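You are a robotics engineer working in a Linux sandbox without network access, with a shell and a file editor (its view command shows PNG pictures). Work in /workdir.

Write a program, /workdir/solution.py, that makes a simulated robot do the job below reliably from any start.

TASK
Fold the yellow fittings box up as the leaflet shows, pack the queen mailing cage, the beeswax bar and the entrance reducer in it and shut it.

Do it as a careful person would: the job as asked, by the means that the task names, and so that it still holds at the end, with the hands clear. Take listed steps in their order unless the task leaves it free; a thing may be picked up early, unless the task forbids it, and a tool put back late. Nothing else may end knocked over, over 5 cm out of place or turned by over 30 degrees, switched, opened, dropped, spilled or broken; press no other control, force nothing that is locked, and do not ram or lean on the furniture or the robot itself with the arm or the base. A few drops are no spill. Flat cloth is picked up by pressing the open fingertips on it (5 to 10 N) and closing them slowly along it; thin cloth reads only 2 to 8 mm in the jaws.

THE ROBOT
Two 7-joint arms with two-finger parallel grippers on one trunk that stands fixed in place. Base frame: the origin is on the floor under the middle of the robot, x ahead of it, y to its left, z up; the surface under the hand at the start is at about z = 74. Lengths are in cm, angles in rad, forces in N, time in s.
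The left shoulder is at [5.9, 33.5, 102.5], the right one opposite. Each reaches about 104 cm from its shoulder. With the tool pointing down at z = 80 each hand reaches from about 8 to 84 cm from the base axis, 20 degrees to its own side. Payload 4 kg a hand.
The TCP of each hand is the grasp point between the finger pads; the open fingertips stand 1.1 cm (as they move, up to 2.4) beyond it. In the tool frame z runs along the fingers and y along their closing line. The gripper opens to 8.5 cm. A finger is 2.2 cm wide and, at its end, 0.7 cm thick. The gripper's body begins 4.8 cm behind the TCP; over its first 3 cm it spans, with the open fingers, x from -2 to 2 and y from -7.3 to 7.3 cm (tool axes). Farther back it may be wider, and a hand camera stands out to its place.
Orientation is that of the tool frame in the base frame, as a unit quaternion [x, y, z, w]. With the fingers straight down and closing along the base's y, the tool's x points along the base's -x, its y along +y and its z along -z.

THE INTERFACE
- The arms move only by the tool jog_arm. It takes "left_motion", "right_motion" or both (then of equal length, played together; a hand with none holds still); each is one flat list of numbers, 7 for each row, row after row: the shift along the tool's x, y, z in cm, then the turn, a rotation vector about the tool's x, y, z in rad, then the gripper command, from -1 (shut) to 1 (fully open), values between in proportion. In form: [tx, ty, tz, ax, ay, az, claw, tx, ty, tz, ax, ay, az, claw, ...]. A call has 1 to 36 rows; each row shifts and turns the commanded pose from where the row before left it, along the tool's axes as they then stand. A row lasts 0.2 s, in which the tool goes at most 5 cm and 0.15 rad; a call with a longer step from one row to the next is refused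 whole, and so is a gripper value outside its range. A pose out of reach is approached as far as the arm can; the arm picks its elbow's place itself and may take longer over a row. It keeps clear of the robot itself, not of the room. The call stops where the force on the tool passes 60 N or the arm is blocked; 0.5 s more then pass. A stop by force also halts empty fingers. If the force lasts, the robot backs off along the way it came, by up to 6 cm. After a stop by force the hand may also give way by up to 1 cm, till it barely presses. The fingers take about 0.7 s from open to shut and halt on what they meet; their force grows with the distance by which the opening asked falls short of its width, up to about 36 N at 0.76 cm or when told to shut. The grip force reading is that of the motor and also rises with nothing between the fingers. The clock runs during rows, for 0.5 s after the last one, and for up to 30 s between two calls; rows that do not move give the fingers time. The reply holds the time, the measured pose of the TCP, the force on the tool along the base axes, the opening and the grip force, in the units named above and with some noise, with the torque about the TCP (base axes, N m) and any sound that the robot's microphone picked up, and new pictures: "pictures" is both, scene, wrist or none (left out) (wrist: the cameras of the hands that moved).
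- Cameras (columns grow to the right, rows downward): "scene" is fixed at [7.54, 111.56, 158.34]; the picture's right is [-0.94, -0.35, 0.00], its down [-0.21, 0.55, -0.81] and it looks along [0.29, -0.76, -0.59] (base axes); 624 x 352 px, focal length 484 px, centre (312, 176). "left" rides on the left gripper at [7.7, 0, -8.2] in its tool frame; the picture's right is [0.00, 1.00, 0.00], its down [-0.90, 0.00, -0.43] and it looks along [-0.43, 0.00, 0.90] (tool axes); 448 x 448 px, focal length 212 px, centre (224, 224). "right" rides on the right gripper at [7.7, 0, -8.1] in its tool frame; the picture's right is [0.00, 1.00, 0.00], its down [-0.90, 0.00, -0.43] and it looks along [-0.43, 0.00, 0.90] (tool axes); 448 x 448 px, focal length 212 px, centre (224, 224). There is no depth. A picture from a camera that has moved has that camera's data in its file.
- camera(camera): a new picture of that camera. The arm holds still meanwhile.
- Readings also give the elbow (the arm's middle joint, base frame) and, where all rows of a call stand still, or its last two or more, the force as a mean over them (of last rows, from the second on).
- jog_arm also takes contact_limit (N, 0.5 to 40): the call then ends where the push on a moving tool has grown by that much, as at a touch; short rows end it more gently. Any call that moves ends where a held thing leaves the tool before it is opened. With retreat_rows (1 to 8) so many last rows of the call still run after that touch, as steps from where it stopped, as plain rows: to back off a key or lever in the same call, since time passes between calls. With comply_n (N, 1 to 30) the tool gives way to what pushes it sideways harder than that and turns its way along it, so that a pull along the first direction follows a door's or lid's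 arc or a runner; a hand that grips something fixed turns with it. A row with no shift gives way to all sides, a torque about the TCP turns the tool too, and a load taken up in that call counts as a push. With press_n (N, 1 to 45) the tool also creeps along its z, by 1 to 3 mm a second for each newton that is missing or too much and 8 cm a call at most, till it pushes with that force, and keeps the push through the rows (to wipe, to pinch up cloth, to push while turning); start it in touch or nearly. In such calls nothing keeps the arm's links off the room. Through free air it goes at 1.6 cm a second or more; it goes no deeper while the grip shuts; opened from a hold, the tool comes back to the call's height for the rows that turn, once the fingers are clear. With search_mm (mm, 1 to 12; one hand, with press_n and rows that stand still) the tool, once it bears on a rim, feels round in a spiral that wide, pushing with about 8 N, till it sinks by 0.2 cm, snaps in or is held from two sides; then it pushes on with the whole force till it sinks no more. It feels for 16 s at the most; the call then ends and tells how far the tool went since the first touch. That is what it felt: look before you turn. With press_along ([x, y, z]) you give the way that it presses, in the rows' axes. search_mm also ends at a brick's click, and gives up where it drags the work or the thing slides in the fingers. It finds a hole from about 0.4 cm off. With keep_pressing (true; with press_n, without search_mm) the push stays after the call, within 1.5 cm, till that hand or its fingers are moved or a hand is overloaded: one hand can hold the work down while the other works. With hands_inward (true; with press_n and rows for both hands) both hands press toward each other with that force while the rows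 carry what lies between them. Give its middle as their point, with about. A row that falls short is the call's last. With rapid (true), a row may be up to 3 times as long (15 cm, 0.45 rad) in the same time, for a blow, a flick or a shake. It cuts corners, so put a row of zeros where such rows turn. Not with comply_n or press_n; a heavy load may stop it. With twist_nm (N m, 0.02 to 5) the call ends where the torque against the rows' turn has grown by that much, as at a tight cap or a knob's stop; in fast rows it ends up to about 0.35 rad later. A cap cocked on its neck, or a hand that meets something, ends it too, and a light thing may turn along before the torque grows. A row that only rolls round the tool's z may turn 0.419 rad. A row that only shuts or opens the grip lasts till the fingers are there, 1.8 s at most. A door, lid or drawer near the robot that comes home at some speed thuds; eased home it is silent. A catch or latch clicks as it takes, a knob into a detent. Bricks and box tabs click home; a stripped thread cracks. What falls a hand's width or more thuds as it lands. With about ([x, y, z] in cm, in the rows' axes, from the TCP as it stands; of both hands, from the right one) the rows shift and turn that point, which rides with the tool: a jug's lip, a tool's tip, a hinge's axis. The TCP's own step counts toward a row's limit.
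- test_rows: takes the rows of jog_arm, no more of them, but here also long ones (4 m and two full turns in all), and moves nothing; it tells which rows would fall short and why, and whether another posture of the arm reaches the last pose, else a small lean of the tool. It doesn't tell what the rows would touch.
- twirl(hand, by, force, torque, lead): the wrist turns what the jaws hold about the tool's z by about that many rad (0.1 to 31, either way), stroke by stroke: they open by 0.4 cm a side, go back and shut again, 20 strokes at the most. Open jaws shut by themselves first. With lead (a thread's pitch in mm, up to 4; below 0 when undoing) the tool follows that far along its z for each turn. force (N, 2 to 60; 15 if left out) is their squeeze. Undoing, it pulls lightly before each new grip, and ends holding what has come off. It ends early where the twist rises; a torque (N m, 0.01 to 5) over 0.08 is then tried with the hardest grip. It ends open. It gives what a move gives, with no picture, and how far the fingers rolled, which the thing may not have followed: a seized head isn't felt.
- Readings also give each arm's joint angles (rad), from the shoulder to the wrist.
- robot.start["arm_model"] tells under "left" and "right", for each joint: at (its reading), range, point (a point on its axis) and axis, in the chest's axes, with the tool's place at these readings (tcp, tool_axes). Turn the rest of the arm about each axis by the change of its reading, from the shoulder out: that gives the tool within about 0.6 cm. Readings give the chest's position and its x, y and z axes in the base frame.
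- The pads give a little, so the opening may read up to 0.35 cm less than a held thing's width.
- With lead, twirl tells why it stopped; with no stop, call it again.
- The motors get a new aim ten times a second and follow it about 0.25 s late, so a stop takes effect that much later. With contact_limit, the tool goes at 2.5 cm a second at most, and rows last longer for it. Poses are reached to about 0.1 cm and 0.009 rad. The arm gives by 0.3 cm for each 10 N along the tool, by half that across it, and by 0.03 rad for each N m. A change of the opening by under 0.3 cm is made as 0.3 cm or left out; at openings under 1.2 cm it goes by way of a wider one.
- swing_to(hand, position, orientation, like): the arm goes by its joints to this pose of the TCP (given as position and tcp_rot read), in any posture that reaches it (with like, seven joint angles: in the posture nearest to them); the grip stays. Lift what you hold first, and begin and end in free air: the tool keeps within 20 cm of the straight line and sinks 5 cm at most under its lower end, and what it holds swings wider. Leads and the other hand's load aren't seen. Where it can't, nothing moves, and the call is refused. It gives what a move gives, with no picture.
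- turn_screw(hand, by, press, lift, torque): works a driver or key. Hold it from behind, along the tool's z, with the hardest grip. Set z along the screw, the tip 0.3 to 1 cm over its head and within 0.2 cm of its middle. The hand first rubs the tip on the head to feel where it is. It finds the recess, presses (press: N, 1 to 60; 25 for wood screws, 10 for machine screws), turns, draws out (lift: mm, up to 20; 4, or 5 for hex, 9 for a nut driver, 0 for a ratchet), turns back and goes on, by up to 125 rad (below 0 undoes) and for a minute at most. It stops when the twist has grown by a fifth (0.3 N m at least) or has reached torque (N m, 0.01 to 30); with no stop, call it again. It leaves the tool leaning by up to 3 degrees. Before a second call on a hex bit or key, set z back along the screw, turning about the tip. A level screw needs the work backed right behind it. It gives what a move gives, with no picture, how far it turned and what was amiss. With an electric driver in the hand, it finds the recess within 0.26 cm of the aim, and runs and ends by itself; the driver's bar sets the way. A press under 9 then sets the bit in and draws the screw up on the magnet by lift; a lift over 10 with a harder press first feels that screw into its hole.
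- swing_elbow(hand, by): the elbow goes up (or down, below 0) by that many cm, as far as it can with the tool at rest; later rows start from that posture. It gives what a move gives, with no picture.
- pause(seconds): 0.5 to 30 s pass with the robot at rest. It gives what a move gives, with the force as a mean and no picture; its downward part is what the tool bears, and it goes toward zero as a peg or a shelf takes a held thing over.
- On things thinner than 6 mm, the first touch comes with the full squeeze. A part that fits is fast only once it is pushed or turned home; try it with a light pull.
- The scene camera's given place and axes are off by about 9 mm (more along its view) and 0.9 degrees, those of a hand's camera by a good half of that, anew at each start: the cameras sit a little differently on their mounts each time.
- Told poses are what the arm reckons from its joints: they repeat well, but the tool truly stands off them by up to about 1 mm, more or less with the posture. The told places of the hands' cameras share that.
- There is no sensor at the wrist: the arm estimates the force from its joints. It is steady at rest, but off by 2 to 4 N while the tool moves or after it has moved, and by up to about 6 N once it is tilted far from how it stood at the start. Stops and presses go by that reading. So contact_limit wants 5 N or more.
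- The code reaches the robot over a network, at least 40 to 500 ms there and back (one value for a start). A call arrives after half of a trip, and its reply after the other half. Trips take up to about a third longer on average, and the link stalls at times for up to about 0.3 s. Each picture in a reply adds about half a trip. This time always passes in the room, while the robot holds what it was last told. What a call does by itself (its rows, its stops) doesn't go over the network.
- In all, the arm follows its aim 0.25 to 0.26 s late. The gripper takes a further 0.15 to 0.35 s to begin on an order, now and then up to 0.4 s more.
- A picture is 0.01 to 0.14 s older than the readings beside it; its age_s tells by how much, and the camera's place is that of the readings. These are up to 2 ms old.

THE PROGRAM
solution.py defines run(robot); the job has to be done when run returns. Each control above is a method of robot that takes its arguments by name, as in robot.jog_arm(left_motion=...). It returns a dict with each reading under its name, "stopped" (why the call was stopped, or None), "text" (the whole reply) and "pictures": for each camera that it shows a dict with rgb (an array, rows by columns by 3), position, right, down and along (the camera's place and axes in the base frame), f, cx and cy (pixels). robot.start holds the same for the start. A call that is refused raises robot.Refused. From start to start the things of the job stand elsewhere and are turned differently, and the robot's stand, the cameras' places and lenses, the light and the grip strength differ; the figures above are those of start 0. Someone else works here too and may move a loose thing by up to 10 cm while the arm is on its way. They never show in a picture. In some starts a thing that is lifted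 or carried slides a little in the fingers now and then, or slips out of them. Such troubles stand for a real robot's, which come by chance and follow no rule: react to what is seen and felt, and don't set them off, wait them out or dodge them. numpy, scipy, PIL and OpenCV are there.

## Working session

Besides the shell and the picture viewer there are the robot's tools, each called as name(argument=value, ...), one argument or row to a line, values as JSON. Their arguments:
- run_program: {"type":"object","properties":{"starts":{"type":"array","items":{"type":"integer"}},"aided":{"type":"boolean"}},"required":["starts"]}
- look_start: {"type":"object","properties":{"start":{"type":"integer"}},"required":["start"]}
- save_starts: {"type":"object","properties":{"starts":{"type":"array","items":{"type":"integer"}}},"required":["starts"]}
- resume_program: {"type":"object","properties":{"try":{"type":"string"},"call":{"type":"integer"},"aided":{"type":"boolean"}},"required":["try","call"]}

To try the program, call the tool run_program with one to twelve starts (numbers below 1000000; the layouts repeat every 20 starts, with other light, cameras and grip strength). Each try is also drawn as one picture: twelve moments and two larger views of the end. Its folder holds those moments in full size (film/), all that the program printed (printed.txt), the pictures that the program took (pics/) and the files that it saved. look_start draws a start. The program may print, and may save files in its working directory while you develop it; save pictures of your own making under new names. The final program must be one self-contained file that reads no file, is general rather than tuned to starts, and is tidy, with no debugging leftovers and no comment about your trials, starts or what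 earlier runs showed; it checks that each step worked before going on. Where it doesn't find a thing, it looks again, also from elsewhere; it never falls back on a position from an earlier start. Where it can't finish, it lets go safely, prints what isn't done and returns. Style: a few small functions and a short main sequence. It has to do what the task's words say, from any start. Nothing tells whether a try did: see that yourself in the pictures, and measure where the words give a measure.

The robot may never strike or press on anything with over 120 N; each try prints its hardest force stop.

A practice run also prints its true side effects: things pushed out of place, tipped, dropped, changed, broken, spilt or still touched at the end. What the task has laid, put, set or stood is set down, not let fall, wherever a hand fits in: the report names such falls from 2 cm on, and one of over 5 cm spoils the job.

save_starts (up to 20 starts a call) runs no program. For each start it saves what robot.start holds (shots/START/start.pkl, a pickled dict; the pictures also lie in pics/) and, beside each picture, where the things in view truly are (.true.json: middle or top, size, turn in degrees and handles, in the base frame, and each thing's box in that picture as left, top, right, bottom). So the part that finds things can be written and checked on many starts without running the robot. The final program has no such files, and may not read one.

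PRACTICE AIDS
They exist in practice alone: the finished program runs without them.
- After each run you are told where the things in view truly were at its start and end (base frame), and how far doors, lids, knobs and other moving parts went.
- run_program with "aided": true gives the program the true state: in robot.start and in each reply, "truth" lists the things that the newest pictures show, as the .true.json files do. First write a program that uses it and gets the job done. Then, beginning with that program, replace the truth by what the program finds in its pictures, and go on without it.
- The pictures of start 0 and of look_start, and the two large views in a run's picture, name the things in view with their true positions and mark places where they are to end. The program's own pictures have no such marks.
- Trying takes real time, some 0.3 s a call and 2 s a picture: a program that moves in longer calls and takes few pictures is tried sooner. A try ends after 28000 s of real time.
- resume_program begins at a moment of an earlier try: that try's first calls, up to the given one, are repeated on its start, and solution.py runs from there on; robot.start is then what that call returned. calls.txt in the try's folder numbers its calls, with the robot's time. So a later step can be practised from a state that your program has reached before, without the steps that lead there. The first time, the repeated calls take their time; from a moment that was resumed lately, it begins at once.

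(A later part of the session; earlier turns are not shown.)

View /tmp/m.png

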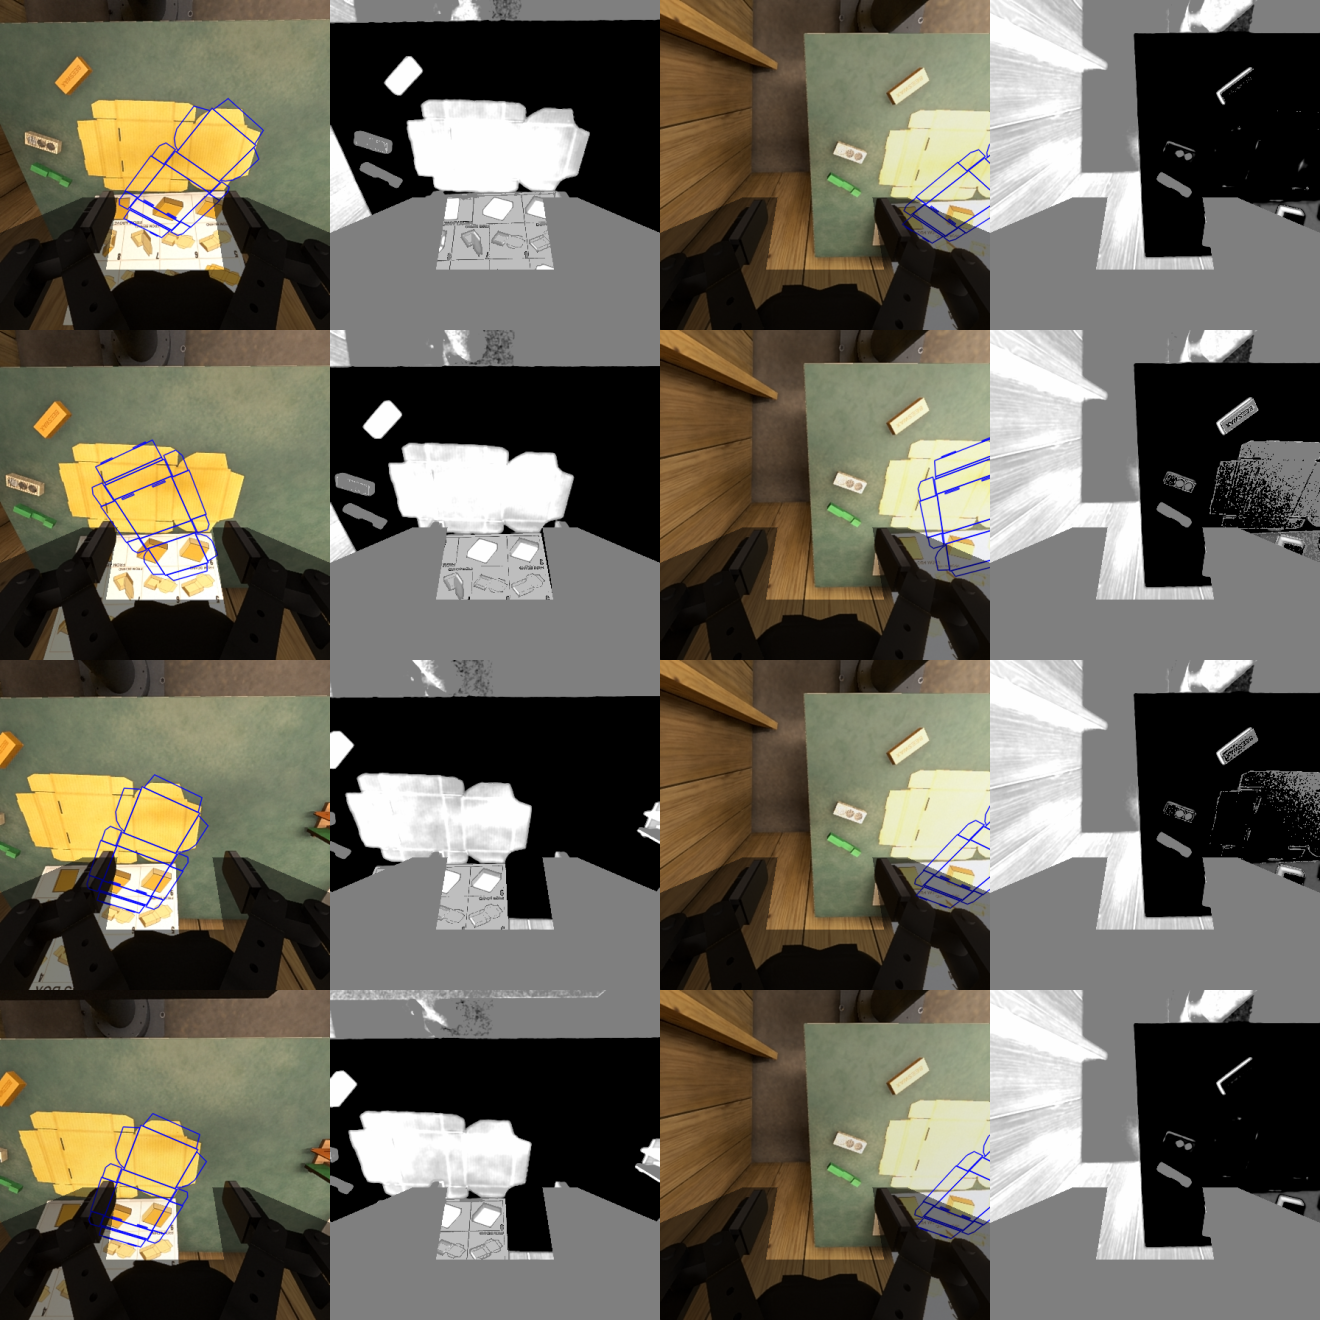

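```bash
cd /workdir && cat dev/src/c_box.py
```

```text
# ---------------------------------------------------------------- finding the box and the things

def tints(view):
    """How much redder, bluer and brighter than the green table each pixel is, as logarithms."""
    red, green, blue = cv2.split(np.log(cv2.GaussianBlur(view.rgb, (0, 0), 0.8) + 4))
    red, blue = red - green, blue - green
    table = (view.clear > 0) & (red < 0.04) & (red > -0.25) & (blue < -0.08) & (green > 3.5)
    return [part - np.median(np.append(part[table], [usual] * 999))
            for part, usual in ((red, -0.08), (blue, -0.22), (green, 4.5))]


def table_mask(view):
    red, blue, bright = tints(view)
    alike = ramp(abs(red), 0.14, 0.1) * ramp(abs(blue + 0.05), 0.3, 0.2) * ramp(abs(bright + 0.4), 1.1, 0.9)
    return alike * (view.rgb[..., 0] < 240)


def card_mask(view):
    red, blue, _ = tints(view)
    return np.maximum(ramp(red - blue, 0.4, 0.8), 0.5 * (view.rgb[..., 0] > 245))


def bar_mask(view, painted):
    """The cage and the wax: redder than the table or, before the box, unlike the card around them."""
    red, blue, _ = tints(view)
    colours, card = np.uint8(np.clip(80 * np.dstack([red, -blue, red]) + 40, 0, 255)), painted > 200
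    around = np.where(card[..., None], colours, np.median(np.vstack([colours[card], [0, 0, 0]]), axis=0))
    around = cv2.resize(cv2.medianBlur(np.uint8(around[::4, ::4]), 35), card.shape)
    unlike = ramp(np.linalg.norm(colours.astype(float) - around, axis=2), 12, 24)
    on_box = cv2.dilate(painted, np.ones((5, 5))) > 0
    warm = np.maximum(ramp(red, 0.04, 0.12), ramp(view.rgb[..., 0], 200, 235))
    return warm * np.where(on_box, unlike * cv2.erode(np.uint8(card), np.ones((5, 5))), 1)


def reducer_mask(view, painted):
    return ramp(tints(view)[0], -0.12, -0.28)


Kind = collections.namedtuple("Kind", "length width height mask sharpness")
Thing = collections.namedtuple("Thing", "warmth kind place")
BAR, REDUCER = Kind(8.3, 3.3, 1.85, bar_mask, 0.78), Kind(11.0, 1.9, 1.9, reducer_mask, 0.5)


def table_grid(xs, ys):
    return np.stack(np.broadcast_arrays(np.array(xs, float)[:, None], np.array(ys), TABLE), axis=-1)


def best_place(views, masks, points, weights, grid, headings):
    """The score and the place (x, y, heading) at which weighted points fall best on the masks."""
    grid, best = grid.reshape(-1, 1, 3), (-np.inf, None)
    for heading in headings:
        scores = sum(pick(mask * view.clear, view.project(grid + points @ turn(z=heading).T)) @ weights
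                     for view, mask in zip(views, masks))
        if scores.max() > best[0]:
            best = scores.max(), np.array([*grid[scores.argmax(), 0, :2], heading])
    return best


def fit_thing(view, kind, place):
    """The share of its edges that is seen, the place and the shape of a thing, lying flat or on its side."""
    tries = []
    for across, up in {(kind.width, kind.height), (kind.height, kind.width)}:
        def solids(at):
            corners = both_halves((kind.length / 2, -across / 2), (kind.length / 2, across / 2))
            return [slab(corners, up, turn(z=at[2]), [*at[:2], TABLE], (0.9, 1))]

        fitted = fit([view], solids, place, np.array([2, 2, 15]))
        expected, found = agreement([view], solids(fitted))
        tries.append((found / max(expected, 100), fitted, view.paint(solids(fitted))[::2, ::2] > 0))
    return max(tries, key=lambda one: one[0])


def sharpness(view, shape):
    """The share of a shape's outline along which the picture has a sharp edge, as a shadow has not."""
    steps = cv2.morphologyEx(cv2.GaussianBlur(view.rgb, (0, 0), 1), cv2.MORPH_GRADIENT, np.ones((3, 3))).max(axis=2)
    outline = cv2.Canny(np.uint8(255 * shape), 50, 50) * view.clear > 0
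    return np.mean(np.append(ramp(cv2.dilate(steps, np.ones((5, 5))), 10, 20)[outline], 0))


def find_things(view, kind, box):
    """The things of a kind that a view shows, the palest first."""
    painted, (red, blue, _) = view.paint(box.solids())[::2, ::2], tints(view)
    mask = kind.mask(view, painted).astype(np.float32)
    signs = mask - np.maximum(table_mask(view), painted > 0) * (1 - mask)
    ring = np.array([(x, y, 0) for x in np.linspace(-0.5, 0.5, 7) for y in (-0.5, 0.5)] + [(-0.5, 0, 0), (0.5, 0, 0)])
    points = np.vstack([ring * [kind.length - 1.5, kind.width / 3, 0], ring * [kind.length + 3.5, kind.width + 3.5, 0]])
    grid = table_grid(*np.add.outer(view.picture["position"][:2], np.arange(-26, 26, 0.8)))
    view.attend(255 * mask)
    things = []
    for _ in range(3):
        score, place = best_place([view], [signs], points + [0, 0, 1.2], np.repeat([1, -1], len(ring)) / len(ring),
                                  grid, range(0, 180, 12))
        if score < 1:
            break
        share, place, shape = fit_thing(view, kind, place)
        DEBUG.append((score, share, place, sharpness(view, shape)))
        if share > 0.6 and score + share > 2 and sharpness(view, shape) > kind.sharpness:
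            things.append(Thing(np.median((red - blue)[shape]), kind, place))
        signs = np.where(cv2.dilate(np.uint8(shape), np.ones((7, 7))), -1, signs).astype(np.float32)
    return sorted(things, key=lambda thing: thing.warmth)


def free_table(views, box, grid):
    """Which points of a grid some view shows to be bare table or the blank."""
    masks = [np.maximum(table_mask(view), cv2.dilate(view.paint(box.solids())[::2, ::2], np.ones((7, 7))) > 0)
             for view in views]
    return np.max([pick(mask * view.clear, view.project(grid)) for view, mask in zip(views, masks)], axis=0) > 0.5


class Box:
    """Where the box stands and how far its hinges are bent."""

    def __init__(self):
        self.place, self.angles, self.flat = None, {}, "floor"

    def solids(self, place=None, angles=()):
        return box_solids(self.place if place is None else place, {**self.angles, **dict(angles)}, self.flat)

    def find(self, views):
        """Search the whole table for the box."""
        points = []
        for faces, _, _ in self.solids((0, 0, 0)):
            rim, middle = rim_points([(faces, 0, 0)])[0], faces[1].mean(0)
            points += [middle + share * (rim[::int(4 / share)] - middle) - [0, 0, TABLE] for share in (0.4, 0.8)]
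        points, masks = np.vstack(points), [card_mask(view) - table_mask(view) for view in views]
        grid, headings = table_grid(np.arange(24, 72, 1.5), np.arange(-12, 48, 1.5)), range(-60, 61, 5)
        for _ in range(2):
            x, y, heading = self.place = best_place(views, masks, points, np.ones(len(points)), grid, headings)[1]
            grid, headings = table_grid(*np.add.outer([x, y], np.arange(-3, 3, 0.5))), heading + np.arange(-6, 7)
        return self.settle(views, coarse=True)

    def follow(self, views):
        """Bring the place up to date, searching ever more widely while the pictures fit badly."""
        start, tries = self.place, []
        wider = functools.partial(self.settle, coarse=True)
        for search, enough in ((self.settle, 0.75), (wider, 0.45), (self.find, 0)):
            self.place = start
            tries.append((search(views) - 0.02 * len(tries), *self.place))
            if max(tries)[0] > enough:
                break
        share, *place = max(tries)
        self.place = np.array(place)
        if share < 0.3:
            raise Trouble("the box cannot be made out")

    def measure(self, views, *panels):
        """Try panels at all of their angles and keep those that the pictures bear out best."""
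        def score(angles):
            expected, found = agreement(views, self.solids(angles=zip(panels, angles)))
            return found - 0.3 * expected

        spans = [range(-48, 121, 4) if "ear" in panel else range(0, 109, 4) for panel in panels]
        self.angles.update(zip(panels, max(itertools.product(*spans), key=score)))
        self.settle(views, panels)
        return self.angles[panels[0]]

    def settle(self, views, panels=(), coarse=False):
        """Fit the place and the bent hinges. Tells what share of the box's edges is then seen."""
        names = list(self.angles)
        values = fit(views, lambda trial: self.solids(trial[:3], zip(names, trial[3:])),
                     [*self.place, *self.angles.values()],
                     np.array([1, 1, 2, *[4 if name in panels else 1 for name in names]]), (4, 2, 1, 1)[not coarse:])
        expected, found = agreement(views, self.solids(values[:3], zip(names, values[3:])))
        self.place = values[:3]
        self.angles.update((name, angle) for name, angle in zip(names, values[3:]) if name in panels)
        return found / max(expected, 300)
```

```bash
cd /workdir && cat dev/src/g_rest.py; cat dev/fb2.py; cat dev/fb.py; cat dev/v2.py
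```

```text
# ---------------------------------------------------------------- carrying the things

def look_around(job):
    """Views of the table and of the box from the right hand, one after the other."""
    arm = job.right
    x, y, _ = job.box.place
    for tip, lean in (((44, -8, 17), 0), ((54, -9, 17), -15), ((x + 3, y - 6, 17), 0), ((38, -18, 17), 0),
                      ((54, -20, 17), -15), ((x - 12, y - 8, 20), 0), ((x + 10, y - 8, 20), -10)):
        arm.travel(arm.over(tip, 0, (lean, 0), 8.5), 17)
        yield arm.view()


def grasp_pose(arm, place, z, opening):
    """Across a thing at a place, within the wrist's range, and leaning off the leaflet if the camera faces it."""
    most = np.degrees(np.arctan2(*(place[:2] - arm.shoulder[:2])[::-1])) - 8
    yaw = most - (most - place[2]) % 180
    lean = np.interp(yaw, [-120, -90], [14, 0])
    return arm.over((*place[:2], z), yaw, (lean * cos(yaw), lean * sin(yaw)), opening)


def close_in(job, thing, opening):
    """Bring the open hand over a thing, following it if it has moved. Gives its place and the last view."""
    arm, place = job.right, thing.place
    for _ in range(4):
        aimed = place
        arm.travel(grasp_pose(arm, aimed, 8, opening), 9)
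        view = arm.view()
        places = [seen.place for seen in job.unpacked(view, thing.kind)]
        if not places and free_table([view], job.box, table_grid(aimed[:1], aimed[1:2])).all():
            raise Trouble("the thing is no longer where it was")
        place = min(places, key=lambda seen: np.linalg.norm((seen - aimed)[:2]), default=aimed)
        if np.linalg.norm((place - aimed)[:2]) < 1.5:
            return place, view
    raise Trouble("the thing keeps moving")


def keep_box_off(job, place):
    """Slide the box away from a thing that lies too near to a wall for the fingers; the step then begins anew."""
    spot = in_frame(place[:2], job.box.place)
    gaps = abs(spot) - [8.8, 7.95]
    if job.box.angles and 0 < gaps.max() < 4.8:
        shift_tray(job, job.box.place - [*(6 - gaps) * np.sign(spot) * (gaps == gaps.max()), 0])
        raise Trouble("the thing lay too near to the box")


def pick_up(job, thing):
    """Grip a thing where both fingers have room. Gives the poses that bring its middle to a place."""
    arm, kind = job.right, thing.kind
    job.misses.append(thing.place[:2])
    wide = kind.width + (1.3 if np.abs(in_frame(thing.place[:2], job.box.place)).max() < 7 else 2.2)
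    place, view = close_in(job, thing, wide)
    keep_box_off(job, place)
    middle, lean = np.array([*place[:2], 0]), arm.aim[4:6].copy()
    yaw = arm.aim[3] + (place[2] - arm.aim[3] + 90) % 180 - 90
    fingers = table_grid((-1.3, 0, 1.3), np.outer([-1, 1], np.add([1.3, 2.2, 3.1], kind.width / 2)).ravel())
    along = max(np.outer([0, 1.2, -1.2, 2.4, -2.4], turn(z=yaw)[:, 0]),
                key=lambda shift: free_table([view], job.box, fingers @ turn(z=yaw).T + middle + shift).sum())
    arm.move([arm.over(middle + along + [0, 0, 6], yaw, lean, wide)])
    if arm.move([arm.shifted((0, 0, -5.42))], step=0.5, contact_limit=8):
        raise Trouble("a finger came down on something beside the thing")
    if not any(arm.grip(size - 0.6) > size - 0.4 for size in (kind.width, kind.height, 1.0)):
        raise Trouble("the thing is not between the fingers")
    arm.carrying, opening = True, arm.aim[6]
    job.misses.pop()

    def holding(pose, goal, heading):
        axes = turn(z=heading - yaw)
        return pose(goal + axes @ along, heading, axes[:2, :2] @ lean, opening)

    return holding


def set_down(arm, pose_at):
    if arm.read("grip_width") < arm.aim[6] + 0.2:
        raise Trouble("the thing slipped out of the fingers")
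    if not arm.move([pose_at(2.4), pose_at(1.6)], step=1, contact_limit=8):
        arm.touch(pose_at(-0.2))
    if arm.height() > 1.5:
        arm.rise(7)
        raise Trouble("the thing came down on something else")
    arm.carrying = False
    arm.grip(arm.aim[6] + 1.5)
    arm.rise(9)


def search(job, kind):
    """The palest thing of a kind that is not yet packed."""
    things = []
    for view in look_around(job):
        things += [new for new in job.worth_trying(view, kind)
                   if all(np.linalg.norm((new.place - old.place)[:2]) > 3 for old in things)]
        if len(things) >= (2 if kind is BAR and not job.filled else 1):
            break
    if not things:
        job.misses.clear()
        raise Trouble("the thing is not to be seen")
    return min(things, key=lambda thing: thing.warmth)


def off_lane(job, thing, lane):
    """How far a thing's ends stick out of its lane of the box."""
    return np.max(np.abs(in_frame(axis_points(thing), job.box.place) - [lane, 0]) - [1.1, 6.3])


def look_in_lane(job, kind, lane):
    """The thing that a close look shows at a lane, if any."""
    job.right.travel(job.right.at((lane, -3, 9), -90, opening=8.5), 9)
    things = [thing for thing in job.unpacked(job.right.view(), kind) if off_lane(job, thing, lane) < 6]
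    return min(things, key=lambda thing: off_lane(job, thing, lane), default=None)


def take_back(job, kind, u):
    """Feel for a thing that has slipped onto the front wall or into the box, and lay it on the table."""
    arm = job.right
    for v, z, opening in ((-9.4, 2, 7.5), (-5.3, 3, 5.6), (-1, 0.7, 1.55 * kind.width)):
        arm.travel(arm.at((u, v, 11), -90, opening=opening))
        if arm.move([arm.at((u, v, z), -90, opening=opening)], step=1, contact_limit=8):
            arm.move([arm.shifted((0, 0, 0.8))])
        if arm.grip(0.8) > 1.4:
            arm.carrying = True
            arm.travel(arm.at((0, -16, 10), 0, opening=0.8), 10)
            arm.move([arm.at((0, -16, 0.4), 0, opening=0.8)], step=1, contact_limit=10)
            arm.carrying = False
            arm.grip(5.6)
            return job.overview()
        arm.grip(opening)


def lay_in_lane(job, thing, lane):
    """Bring a thing down where the fingers have room to grip it again, and only then near to a side wall."""
    arm, holding = job.right, pick_up(job, thing)
    job.tried.add(lane)

    def pose_at(z, v=0.2):
        return holding(arm.at, (np.interp(z, [1.6, 2.4], [lane, lane / 2]), v, z), -90)

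    hover(job, arm, lambda z: pose_at(z, -16), 4 if in_frame(arm.aim[:2], job.box.place)[1] < -15 else 7)
    arm.travel(pose_at(7), 7)
    set_down(arm, pose_at)


def pack(job, kind, lane):
    """Lay a thing lengthwise in its lane of the box; if it has slipped before, it may be in the box already."""
    thing = None
    if lane in job.tried:
        take_back(job, kind, lane / 2)
        thing = look_in_lane(job, kind, lane)
    if not thing or off_lane(job, thing, lane) > 0:
        lay_in_lane(job, thing or search(job, kind), lane)
        thing = look_in_lane(job, kind, lane)
    if thing and off_lane(job, thing, lane) > 0:
        return False
    job.filled.append(lane)
    return True


# ---------------------------------------------------------------- making room

def in_frame(points, place):
    return (points - place[:2]) @ turn(z=place[2])[:2, :2]


def axis_points(thing):
    """One end of a thing, its middle and its other end."""
    x, y, heading = thing.place
    return [x, y] + thing.kind.length * np.outer([-0.5, 0, 0.5], [cos(heading), sin(heading)])


def find_blank(job):
    if job.box.find([job.left.view(), job.right.view()]) > 0.3:
        return True
    job.left.travel(job.left.over((*np.random.uniform([40, 10], [52, 28]), 30), 0, opening=8.5), 24)
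    return False


def calibrate(job, arm, stations):
    """Look at the blank from several sides, and fit the camera's true place along with the blank's."""
    views = []
    for u, v, z, yaw in stations:
        arm.travel(arm.at((u, v, z), yaw, opening=8.5), 12)
        views.append(arm.view())

    def solids(values):
        for view in views:
            view.mount = values[3:]
        return job.box.solids(values[:3])

    values = fit(views, solids, [*job.box.place, *arm.mount], np.array([9, 9, 9, *[0.6] * 6]), (4, 4, 4, 2, 1, 1))
    if any(found < 0.6 * expected for expected, found in (agreement([view], solids(values)) for view in views)):
        job.box.find(views[-1:])
        raise Trouble("the views of the blank do not agree")
    job.box.place, arm.mount = values[:3], values[3:]
    return values[:3]


def choose_work_place(job):
    """A place for the box that leaves the hands room before the leaflet and before what stands to the left."""
    job.left.travel(job.left.over((46, 34, 22), 90, opening=8.5), 18)
    view = job.left.view()

    def free_up_to(grid, axis):
        seen = pick(view.clear, view.project(grid)) > 0.99
        blocked = (seen & ~free_table([view], job.box, grid)).sum(axis=1 - axis, keepdims=True) > 1
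        return np.where(blocked, grid[..., axis], np.inf).min()

    x = np.clip(free_up_to(table_grid(range(42, 66), range(15, 43)), 0) - 21, 37, 44)
    y = np.clip(free_up_to(table_grid(np.arange(35, x + 14), range(54, 72)), 1) - 50, 8, 20)
    return np.array([x, y, 0])


def survey(job):
    """Learn the cameras' true places and how the two arms' told poses differ, and choose the work place."""
    left, right = job.left, job.right
    for arm in (left, right):
        arm.travel(arm.over((*arm.aim[:2], 24), 20 * arm.sign, opening=8.5), 24)
    square = -job.box.place[2]
    place = calibrate(job, left, ((4, 6, 20, square), (4, 24, 17, square + 25), (0, 17, 4, 90), (-4, 10, 14, 180)))
    job.work_place = choose_work_place(job)
    left.travel(left.over((42, place[1] + 32, 22), 90), 22)
    gap = calibrate(job, right, ((4, -16, 16, square - 15), (4, 0, 20, square), (0, -12, 4, -90), (-4, -6, 14, -180)))
    gap = (gap - place)[:2]
    if np.linalg.norm(gap) > 0.7:
        return False
    right.offset[:2] += gap
    right.aim, job.box.place = right.measured(), place
    return True


def in_the_way(job, points, margin):
    """Which points the blank passes on its way to the work place, or the hand that folds it there."""
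    passed = np.zeros(points.shape[:-1], bool)
    for share in np.linspace(0, 1, 12):
        spots = in_frame(points[..., :2], job.box.place + share * (job.work_place - job.box.place))
        passed |= (abs(spots[..., 0]) < 14 + margin) & (spots[..., 1] > -18 - margin - 3 * (share == 1))
    return passed


def put_aside(job, thing, views):
    """Lay a thing on the freest spot of the table."""
    arm, grid = job.right, table_grid(range(24, 76), range(-40, 10))
    free = free_table(views, job.box, grid) & ~in_the_way(job, grid, 2)
    room = cv2.distanceTransform(np.pad(np.uint8(free), 1), cv2.DIST_L2, 5)
    room = cv2.erode(room, np.ones((int(thing.kind.length) - 1, 1)))[1:-1, 1:-1]
    x, y, _ = grid.reshape(-1, 3)[np.argmax(room * (abs(grid[..., 0] - 49) < 17) * (grid[..., 1] > -29))]
    holding = pick_up(job, thing)
    arm.travel(holding(arm.over, (x, y, 4), -10), 4)
    set_down(arm, lambda z: holding(arm.over, (x, y, z), -10))


def clear_away(job):
    """Put aside what lies on the blank or in its way."""
    views = list(itertools.islice(look_around(job), 4))
    for view, kind in itertools.product(views, (BAR, REDUCER)):
        for thing in job.worth_trying(view, kind):
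            if in_the_way(job, axis_points(thing), 2).any():
                put_aside(job, thing, views)
                return False
    return True


def drag(job, poses):
    """Press the fingertips on the blank and draw it toward the work place, a little too far as they slip."""
    box, arms = job.box, (job.left, job.right)
    for arm in arms:
        arm.travel(poses(1.5)[arm])
        arm.touch(poses(-0.5)[arm])
    start, ways = box.place, []
    for share in np.linspace(0, 1.15, 30):
        box.place = start + share * (job.work_place - start)
        ways.append(poses(0))
    box.place = job.work_place
    motions = {arm.side + "_motion": as_motion(ways[0][arm], [way[arm] for way in ways[:1] * 5 + ways]) for arm in arms}
    reading = job.robot.jog_arm(**motions, press_n=15)
    for arm in arms:
        arm.reading = reading
        arm.aim = arm.measured()
    for arm in arms:
        arm.rise(11)


def slide_blank(job):
    """Bring the blank to the work place with both hands, content with less from round to round."""
    def poses(z):
        return {job.left: job.left.at((3, 22, z), 90, opening=3), job.right: job.right.at((-2, -11, z), -90, opening=3)}

    for leeway in np.linspace(1, 2.5, 8):
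        job.left.travel(poses(11)[job.left])
        hover(job, job.right, lambda z: poses(z)[job.right])
        if np.all(np.abs(job.work_place - job.box.place) < leeway * np.array([1.0, 1.5, 3.5])):
            job.overview()
            return True
        drag(job, poses)
    return False


exec(open('/workdir/dev/v2.py').read())
import pickle,glob,json,os,sys
from PIL import Image
def pic(p):
    j=json.load(open(p[:-4]+'.json')); j['rgb']=np.array(Image.open(p).convert('RGB')); 
    for k in ('position','right','down','along'): j[k]=np.array(j[k])
    return j
if __name__=='__main__':
  d='/workdir/runs/084_start510/pics/'
  L=sorted(glob.glob(d+'*left.png'))[1:]; R=sorted(glob.glob(d+'*right.png'))[1:]
  ims=[]
  for l,r in zip(L,R):
    V=[View(pic(l),8.5),View(pic(r),8.5)]
    b=Box(); q=b.find(V); print(q,b.place)
    for v in V:
        ims+=[overlay(v,b.solids(),1),np.uint8(np.dstack([127+127*(card_mask(v)-table_mask(v))*v.clear]*3))]
  sheet(ims,'/tmp/m.png',4,330)
exec(open('/workdir/dev/v2.py').read())
import pickle,glob,json,os,sys
from multiprocessing import Pool
def one(d):
    st=pickle.load(open(d+'/start.pkl','rb'))
    V=[View(st['pictures'][s],8.5) for s in ('left','right')]
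    b=Box(); q2=b.find(V); p2=b.place.copy()
    e,f=agreement(V,b.solids(),4)
    out='%s q2 %.2f q4 %.2f  wrong:'%(os.path.basename(d),q2,f/e)
    for dp in ((6,0,0),(0,-9,0),(5,5,25),(-8,8,-20)):
        b.place=p2+dp; q=b.settle(V,coarse=True); e,f=agreement(V,b.solids(),4)
        out+=' %.2f/%.2f(%.0f)'%(q,f/e,np.linalg.norm((b.place-p2)[:2]))
    return out
if __name__=='__main__':
    with Pool(2) as p:
        for l in p.map(one,['/workdir/shots/%d'%k for k in (1,7,13,17,421,422,430,434,436,439,3,424)]): print(l)
import sys,time; sys.path.insert(0,'/workdir/dev')
from ds import *
DEBUG=[]
for f in ('a_head','b_model','c_box'): exec(open('/workdir/dev/src/%s.py'%f).read())
np.set_printoptions(precision=2, suppress=True, linewidth=200)
def scene(run,k):
    d=load(run,k); b=Box(); b.place,b.angles,b.flat=d['place'],dict(d['angles']),d['flat']
    return d,b,[View(p,o,m) for p,o,m in zip(d['pics'],d['opening'],d['mounts'])]
def overlay(v,solids,z=2):
    im=cv2.resize(v.picture['rgb'],None,fx=z,fy=z,interpolation=cv2.INTER_CUBIC)
    for faces,n,_ in solids:
        front=int(n@(v.camera()[0]-faces[0].mean(0))>0)
        cv2.polylines(im,[np.int32(16*(z*(v.project(faces[front])+.5)-.5))],True,(0,0,255),1,cv2.LINE_AA,4)
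    im[cv2.resize(v.clear,None,fx=z,fy=z)<.5]//=2
    return im
def masks(run,ks,size=300):
    ims=[]
    for k in ks:
        d,b,V=scene(run,k); v=V[-1]; ims.append(v.picture['rgb'])
        for t in THINGS: ims.append(np.uint8(np.dstack([255*THINGS[t]['mask'](v,b)*v.clear]*3)))
    sheet(ims,'/tmp/m.png',4,size)
def masks(run,ks,size=300):
    ims=[]
    for k in ks:
        d,b,V=scene(run,k); v=V[-1]; ims.append(v.picture['rgb']); ims.append(np.uint8(np.dstack([255*bar_mask(v,v.paint(b.solids())[::2,::2])*v.clear]*3)))
    sheet(ims,'/tmp/m.png',6,size)
def finds(run,ks=None,quiet=True):
    for k in ks or range(1,count(run)+1):
        d,b,V=scene(run,k)
        if d['kind']!='find': continue
        v=V[0]; K={n[0]:t for n,t in d['known'].items() if n[:3] in ('que','bee','ent')}; line=''; bad=False; got=set()
        for kind in (BAR,REDUCER):
            DEBUG.clear(); ts=find_things(v,kind,b); order=''
            for sc,sh,p,sp in DEBUG:
                e,n=min((np.hypot(*(p[:2]-K[n]['centre'][:2])),n) for n in K); ok=[t for t in ts if t.place is p]
                line+=' %s%s(%.1f %.2f+%.2f s%.2f%s)'%(n if e<1.5 else '?%.0f,%.0f'%tuple(p[:2]),'' if ok else '-',e,sc,sh,sp,' w%.2f'%ok[0].warmth if ok else '')
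                bad|=bool(ok) and e>1.0 or not ok and e>1.5 and sc+sh>1.8 and sp>.65
                if ok: got.add(n)
            w={min((np.hypot(*(t.place[:2]-K[n]['centre'][:2])),n) for n in K)[1]:t.warmth for t in ts}
            if 'q' in w and 'b' in w and w['q']>w['b']: bad=True; line+=' SWAP'
        for n in K:
            c=np.array(K[n]['centre']); px=v.project(c)
            if n not in got and (px>35).all() and (px<413).all() and np.abs(c-v.picture['position'])[:2].max()<25 and cv2.erode(v.clear,np.ones((51,51)))[int(px[1]),int(px[0])]: bad=True; line+=' MISS '+n
        if bad or not quiet: print(run[4:],k,line)
src=open('/workdir/dev/src/z_dev.py').read(); exec(src[src.index('TRUE='):src.index('class Spy')])
def truth_of(d):
    p,a,_=true_state(d['truth']); return p,{**d['angles'],**a}
def errs(run,ks=None):
    """place error of each view alone, with true angles"""
    for k in ks or range(3,count(run)+1):
        d,b,V=scene(run,k)
        if d['kind']!='look' or d['flat']!='floor': continue
        P,A=truth_of(d)
        if P is None: continue
        out=''
        for v in V:
            x=fit([v],lambda t:box_solids(t,A),P,np.array([1,1,2.])); e,f=agreement([v],box_solids(x,A)); R=np.array(v.picture['right'])
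            out+='  %s q%.2f yaw %4.0f z %2.0f'%(' '.join('%5.2f'%t for t in x-P),f/e,np.degrees(np.arctan2(-R[0],R[1])),v.picture['position'][2]-74)
        print('%2d %-12s'%(k,d['stage'][-12:]),out)
```

```bash
cd /workdir && cat dev/src/b_model.py; cat dev/src/h_main.py; ls shots | sort -n | tr '\n' ' '
```

```text
# ---------------------------------------------------------------- what the box looks like

def both_halves(*corners):
    return [*corners, *[(-u, v) for u, v in corners[::-1]]]


def cut_out_blank():
    """Each panel's parent, a point on its hinge, the way out from that and its corners, lying flat."""
    panels = {
        "floor": (None, (0, 0), (0, 0), both_halves((8.65, -7.65), (8.65, 7.65))),
        "front wall": ("floor", (0, -7.65), (0, -1), both_halves((8.75, -7.65), (8.75, -12.46))),
        "wall top": ("front wall", (0, -12.46), (0, -1), both_halves((8.35, -12.46), (8.35, -13.13))),
        "inner wall": ("wall top", (0, -13.13), (0, -1), both_halves((8.35, -13.13), (8.05, -17.7))),
        "back wall": ("floor", (0, 7.65), (0, 1), both_halves((8.65, 7.65), (8.65, 12.46))),
        "lid": ("back wall", (0, 12.46), (0, 1), both_halves((8.2, 12.46), (8.2, 26.75))),
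        "flap": ("lid", (0, 26.75), (0, 1), both_halves((7.7, 26.75), (6.55, 30.65)))}
    shapes = {
        "side": ((8.65, -7.32), (13.45, -7.32), (13.45, 7.32), (8.65, 7.32)),
        "front ear": ((9.0, -7.32), (13.2, -7.32), (13.2, -11.5), (12.2, -13.33), (9.0, -13.33)),
        "back ear": ((8.95, 7.32), (13.2, 7.32), (13.2, 11.1), (12.2, 12.85), (8.95, 12.85)),
        "wing": ((8.2, 13), (9.65, 13.7), (11.15, 15.25), (12.15, 17.6), (12.15, 24.5), (8.2, 26.05)),
        "tab": ((3, -17.7), (6.3, -17.7), (6.3, -18), (3, -18)),
        "slot": ((2.9, -7.2), (6.55, -7.2), (6.55, -6.8), (2.9, -6.8))}
    for side, name in NAMES.items():
        hinges = {"side": ("floor", (8.65 * side, 0), (side, 0)), "wing": ("lid", (8.2 * side, 0), (side, 0)),
                  "front ear": (name + " side", (0, -7.32), (0, -1)), "back ear": (name + " side", (0, 7.32), (0, 1)),
                  "tab": ("inner wall", (0, 0), (0, 0)), "slot": ("floor", (0, 0), (0, 0))}
        for part, corners in shapes.items():
            panels[f"{name} {part}"] = *hinges[part], [(side * u, v) for u, v in corners]
    return panels


PANELS = cut_out_blank()


def slab(corners, thickness, axes, origin, shades):
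    """A solid to be painted: its two faces, its normal, and the shades of its rim and its faces."""
    faces = np.array([[(*corner, z) for corner in corners] for z in (0, thickness)]) @ axes.T + origin
    return faces, axes[:, 2], shades


def box_solids(place, angles, flat="floor"):
    """The panels of the box at a place (x, y, heading), with these hinges bent and one panel lying flat."""
    frames = {None: (np.eye(3), np.zeros(3))}
    for name, (parent, hinge, out, _) in PANELS.items():
        (axes, origin), pivot = frames[parent], np.array([*hinge, 0.15])
        fold = turn(*angles.get(name, 0) * np.array([out[1], -out[0]]))
        frames[name] = axes @ fold, origin + axes @ (pivot - fold @ pivot)
    lie = turn(z=place[2]) @ frames[flat][0].T
    start = [*place[:2], TABLE] - lie @ frames[flat][1]
    return [slab(corners, 0.3, lie @ frames[name][0], start + lie @ frames[name][1],
                 (1, 0) if "slot" in name else (0.3, 1)) for name, (*_, corners) in PANELS.items()]


def rim_points(solids):
    """Points along the rims of solids, and the way that the rim runs at each."""
    rings = [faces[1] for faces, _, _ in solids]
    corners = np.concatenate(rings)
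    sides = np.concatenate([np.roll(ring, -1, axis=0) for ring in rings]) - corners
    counts = (np.linalg.norm(sides, axis=1) / 0.613).astype(int)
    shares = np.concatenate([(np.arange(count) + 0.5) / max(count, 1) for count in counts])
    corners, sides = np.repeat(corners, counts, axis=0), np.repeat(sides, counts, axis=0)
    return corners + shares[:, None] * sides, sides / np.linalg.norm(sides, axis=1, keepdims=True)


# ---------------------------------------------------------------- matching models to pictures

def ramp(value, low, high):
    return np.clip((value - low) / (high - low), 0, 1).astype(np.float32)


def pick(image, pixels):
    return cv2.remap(image, pixels.astype(np.float32), None, cv2.INTER_LINEAR)


def edge_field(image, shrink):
    """Which way each edge of an image faces, with faint and strong edges made nearly alike."""
    small = cv2.resize(image, None, fx=1 / shrink, fy=1 / shrink, interpolation=cv2.INTER_AREA)
    small = cv2.GaussianBlur(small.astype(np.float32), (0, 0), 1.0)
    across, down = cv2.Sobel(small, -1, 1, 0), cv2.Sobel(small, -1, 0, 1)
    strength = np.sqrt(cv2.GaussianBlur(across ** 2 + down ** 2, (0, 0), 2) + 60 ** 2)
    return np.dstack([across / strength, down / strength])


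class View:
    """A picture with its camera; mount corrects the camera's told place (cm) and axes (degrees)."""

    def __init__(self, picture, opening, mount=np.zeros(6)):
        self.picture, self.mount = picture, mount
        self.rgb = picture["rgb"].astype(np.float32)
        self.clear = np.ones(self.rgb.shape[:2], np.float32)
        hand = both_halves((18 + 11 * opening, 243 + 3 * opening), (224, 410 - 11 * opening), (224, 448))
        between = both_halves((8.5 * opening - 13, 240), (10.5 * opening - 10, 365))
        cv2.fillConvexPoly(self.clear, np.int32(np.add(hand, [224, 0])), 0)
        cv2.fillConvexPoly(self.clear, np.int32(np.add(between, [224, 0])), float(opening > 2))
        red, green, blue = cv2.split(self.rgb)
        yellow = np.maximum(red - blue, 3 * (red - 200)).clip(0)  # or white with glare
        self.attend(0.7 * (yellow + green * ramp(yellow, 29, 64)))

    def attend(self, feature):
        """Choose the image whose edges are matched."""
        self.edges = {shrink: edge_field(feature, shrink) for shrink in (1, 2, 4)}

    def camera(self):
        axes = np.transpose([self.picture[name] for name in ("right", "down", "along")])
        return self.picture["position"] + axes @ self.mount[:3], axes @ turn(*self.mount[3:])

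    def project(self, points):
        origin, axes = self.camera()
        seen = (points - origin) @ axes
        centre = self.picture["cx"] - 0.5, self.picture["cy"] - 0.5
        return self.picture["f"] * seen[..., :2] / np.maximum(seen[..., 2:], 0.5) + centre

    def paint(self, solids):
        """The solids as this camera would see them, at twice its resolution."""
        image, origin = np.zeros(np.multiply(self.clear.shape, 2), np.uint8), self.camera()[0]
        middles = np.array([faces[1].mean(0) for faces, _, _ in solids])
        order = middles[:, 2] - 0.02 * np.linalg.norm(middles - origin, axis=1) + [s[2][1] == 0 for s in solids]
        for index in np.argsort(order):
            faces, normal, (rim, face) = solids[index]
            front = int(normal @ (origin - middles[index]) > 0)
            corners = np.int32(16 * (2 * self.project(faces) + 0.5))
            if face:
                cv2.fillConvexPoly(image, cv2.convexHull(corners.reshape(-1, 2)), 255 * rim, shift=4)
            light = 0.55 + 0.45 * max(-0.4, normal[2] * (2 * front - 1))
            cv2.fillConvexPoly(image, corners[front], 255 * face * light, shift=4)
        return image

    def expected(self, solids, shrink):
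        clear = self.clear[::shrink, ::shrink, None]
        return edge_field(self.paint(solids), 2 * shrink) * clear

    def marks(self, solids, shrink):
        """For each rim point: the normal of its edge, how far along that the edge is seen, and a weight."""
        points, along = rim_points(solids)
        pixels = self.project(points)
        normals = (self.project(points + 0.1 * along) - pixels)[:, ::-1] * [1, -1]
        normals /= np.linalg.norm(normals, axis=1, keepdims=True) + 1e-9
        lines = ((pixels + 0.5) / shrink - 0.5)[:, None] + np.arange(-8, 9)[:, None] * normals[:, None]
        model, seen = (np.sum(pick(field, lines) * normals[:, None], axis=2)
                       for field in (self.expected(solids, shrink), self.edges[shrink]))
        model = model[:, 5:12] * np.hanning(9)[1:-1]
        fits = np.stack([np.sum(model * seen[:, k:k + 7], axis=1) for k in range(11)], axis=1)
        best = np.argmax(fits[:, 1:-1] - 0.05 * np.abs(np.arange(-4, 5)), axis=1)
        before, peak, after = (fits[np.arange(len(best)), best + k] for k in range(3))
        shift = best - 4 + np.clip((after - before) / np.maximum(4 * peak - 2 * before - 2 * after, 1e-3), -1, 1)
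        return normals, np.sum(normals * pixels, axis=1) + shrink * shift, np.clip(peak / 4 - 0.3, 0, 1)


def agreement(views, solids, shrink=2):
    """How much edge the solids should show, and how much of that the pictures hold."""
    fields = [(view.expected(solids, shrink), view.edges[shrink]) for view in views]
    return np.sum([(np.vdot(model, model), np.vdot(model, seen)) for model, seen in fields], axis=0)


def fit(views, solids_at, guess, slack, shrinks=(4, 2, 1, 1)):
    """The values near a guess at which the solids' rims lie on the edges seen; slack says how near."""
    values = guess = np.array(guess, float)
    for shrink in shrinks:
        marks = [view.marks(solids_at(values), shrink) for view in views]

        def misfit(trial):
            points = rim_points(solids_at(trial))[0]
            gaps = np.concatenate([np.sum(normals * view.project(points), axis=1) - goals
                                   for view, (normals, goals, _) in zip(views, marks)]) / shrink
            weights = np.concatenate([weights for _, _, weights in marks])
            return np.append(weights * np.sign(gaps) * np.sqrt(np.log1p((2 * gaps) ** 2)), (trial - guess) / slack)

        values = least_squares(misfit, values, x_scale=slack, max_nfev=12).x
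    solids_at(values)
    return values


# ---------------------------------------------------------------- the job

class Job:
    def __init__(self, robot):
        self.robot, self.box, self.views, self.work_place = robot, Box(), [], None
        self.tried, self.filled = set(), []  # the lanes that a thing was carried toward, and those that are packed
        self.misses = []  # the places of grasps that failed
        self.left, self.right = Arm(robot, "left", self.box), Arm(robot, "right", self.box)

    def look(self):
        self.views = [self.left.view(), self.right.view()]
        self.box.follow(self.views)

    def measure(self, *panels):
        return self.box.measure(self.views, *panels)

    def unpacked(self, view, kind):
        """The things of a kind that a view shows on this side of the lid, but for those laid in the box."""
        things = [(thing, *in_frame(thing.place[:2], self.box.place)) for thing in find_things(view, kind, self.box)]
        return [thing for thing, u, v in things if v < 8 and all(np.hypot(u - lane, v) > 3 for lane in self.filled)]

    def worth_trying(self, view, kind):
        """As unpacked, but for those that the hand has twice found not to be there."""
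        return [thing for thing in self.unpacked(view, kind)
                if sum(np.linalg.norm(thing.place[:2] - place) < 2.5 for place in self.misses) < 2]

    def overview(self, expected=()):
        """Take both hands off the box and look at it from above, expecting these new angles."""
        if self.right.height() < 4 and self.right.aim[6] < 1.3:
            self.right.grip(3.5)
        self.left.rise(22)
        self.right.rise(11)
        stations = (self.right, (6, -14, 22), 0), (self.left, (2, 21, 22), 18)
        for arm, tip, yaw in stations[::1 if self.right.aim[1] > self.box.place[1] + 8 else -1]:
            arm.travel(arm.at(tip, yaw - self.box.place[2], opening=8.5), 22)
        self.box.angles.update(expected)
        self.box.flat = "floor"
        self.look()

    def carry_out(self, tries, step, *details):
        """Repeat a step till its own check is passed; after a trouble, let go and begin it anew."""
        trouble = None
        for _ in range(tries):
            try:
                if trouble and self.work_place is not None:
                    self.overview()
                trouble = None
                if step(self, *details):
                    return True
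            except (Trouble, self.robot.Refused) as error:
                trouble = error
                print(f"{step.__name__}: {trouble}")
                self.let_go()
        return False

    def let_go(self):
        for arm in (self.left, self.right):
            try:
                arm.let_go()
            except (Trouble, self.robot.Refused) as error:
                print(f"letting go: {error}")


STEPS = [
    ("find the blank", 4, find_blank),
    ("survey the table", 3, survey),
    ("clear the blank's way", 10, clear_away),
    ("slide the blank to the work place", 4, slide_blank),
    ("fold up the near side", 4, fold_side, NEAR),
    ("fold up the far side", 4, fold_side, FAR),
    ("fold in the front ears", 4, fold_front_ears),
    ("roll the front wall over and seat its tabs", 4, fold_front),
    ("fold in the back ears", 4, fold_back_ears),
    ("raise the back wall", 3, raise_back),
    ("lay the lid back", 3, lay_lid_back),
    ("crease the flap", 3, crease, "flap", (0, 26.75), (0, 1), 270, 108),
    ("crease the far wing", 3, crease, "far wing", (8.2, 20.3), (1, 0), 180, 170),
    ("crease the near wing", 3, crease, "near wing", (-8.2, 20.3), (-1, 0), 0, 170),
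    ("stand the lid up", 3, raise_back),
    ("press the front wall home again", 3, firm_front),
    ("pack the queen mailing cage", 8, pack, BAR, -4.6),
    ("pack the beeswax bar", 8, pack, BAR, 4.6),
    ("pack the entrance reducer", 8, pack, REDUCER, 0.0),
    ("shut the lid", 3, shut_lid)]


def run(robot):
    job = Job(robot)
    for number, (_, *step) in enumerate(STEPS):
        if not job.carry_out(*step):
            job.let_go()
            print("Not done: " + "; ".join(name for name, *_ in STEPS[number:]))
            return
    print("The box is folded, packed and shut.")
0 1 2 3 4 5 6 7 8 9 10 11 12 13 14 15 16 17 18 19 420 421 422 423 424 425 426 427 428 429 430 431 432 433 434 435 436 437 438 439 510 523 527 530 537 543 547 550 557 563 567 570 577 583 590 610 630 650 670 690 
```

```bash
cd /workdir && python3 dev/fb2.py; cat dev/src/a_head.py; nproc
```

```text
0.14820331 [67.94 11.13 54.1 ]
0.12758727 [ 58.09   9.99 -65.86]
0.20481524 [70.26 15.04 65.31]
0.19452772 [70.51 15.05 66.33]
"""Fold the yellow fittings box as its leaflet shows, pack the three things and shut it.

Lengths are in cm and angles in degrees. The box frame stands on the table under the middle of
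the box's floor: u runs across the box, away from the robot, and v along it, toward the lid.
A hand's pose is the vector (x, y, z of the TCP, yaw, lean toward x, lean toward y, opening);
at yaw 0 its camera is on the robot's side, and the lean is the way that its wrist is tipped.
"""
import collections
import functools
import itertools
import re

import cv2
import numpy as np
from scipy.optimize import least_squares
from scipy.spatial.transform import Rotation

TABLE = 74.0
NEAR, FAR = -1, 1
FRONT, BACK = -1, 1
NAMES = {NEAR: "near", FAR: "far"}


class Trouble(Exception):
    """A step did not go as it should."""


def sin(angle):
    return np.sin(np.radians(angle))


def cos(angle):
    return np.cos(np.radians(angle))


def turn(x=0.0, y=0.0, z=0.0):
    return Rotation.from_rotvec([x, y, z], degrees=True).as_matrix()


2
```

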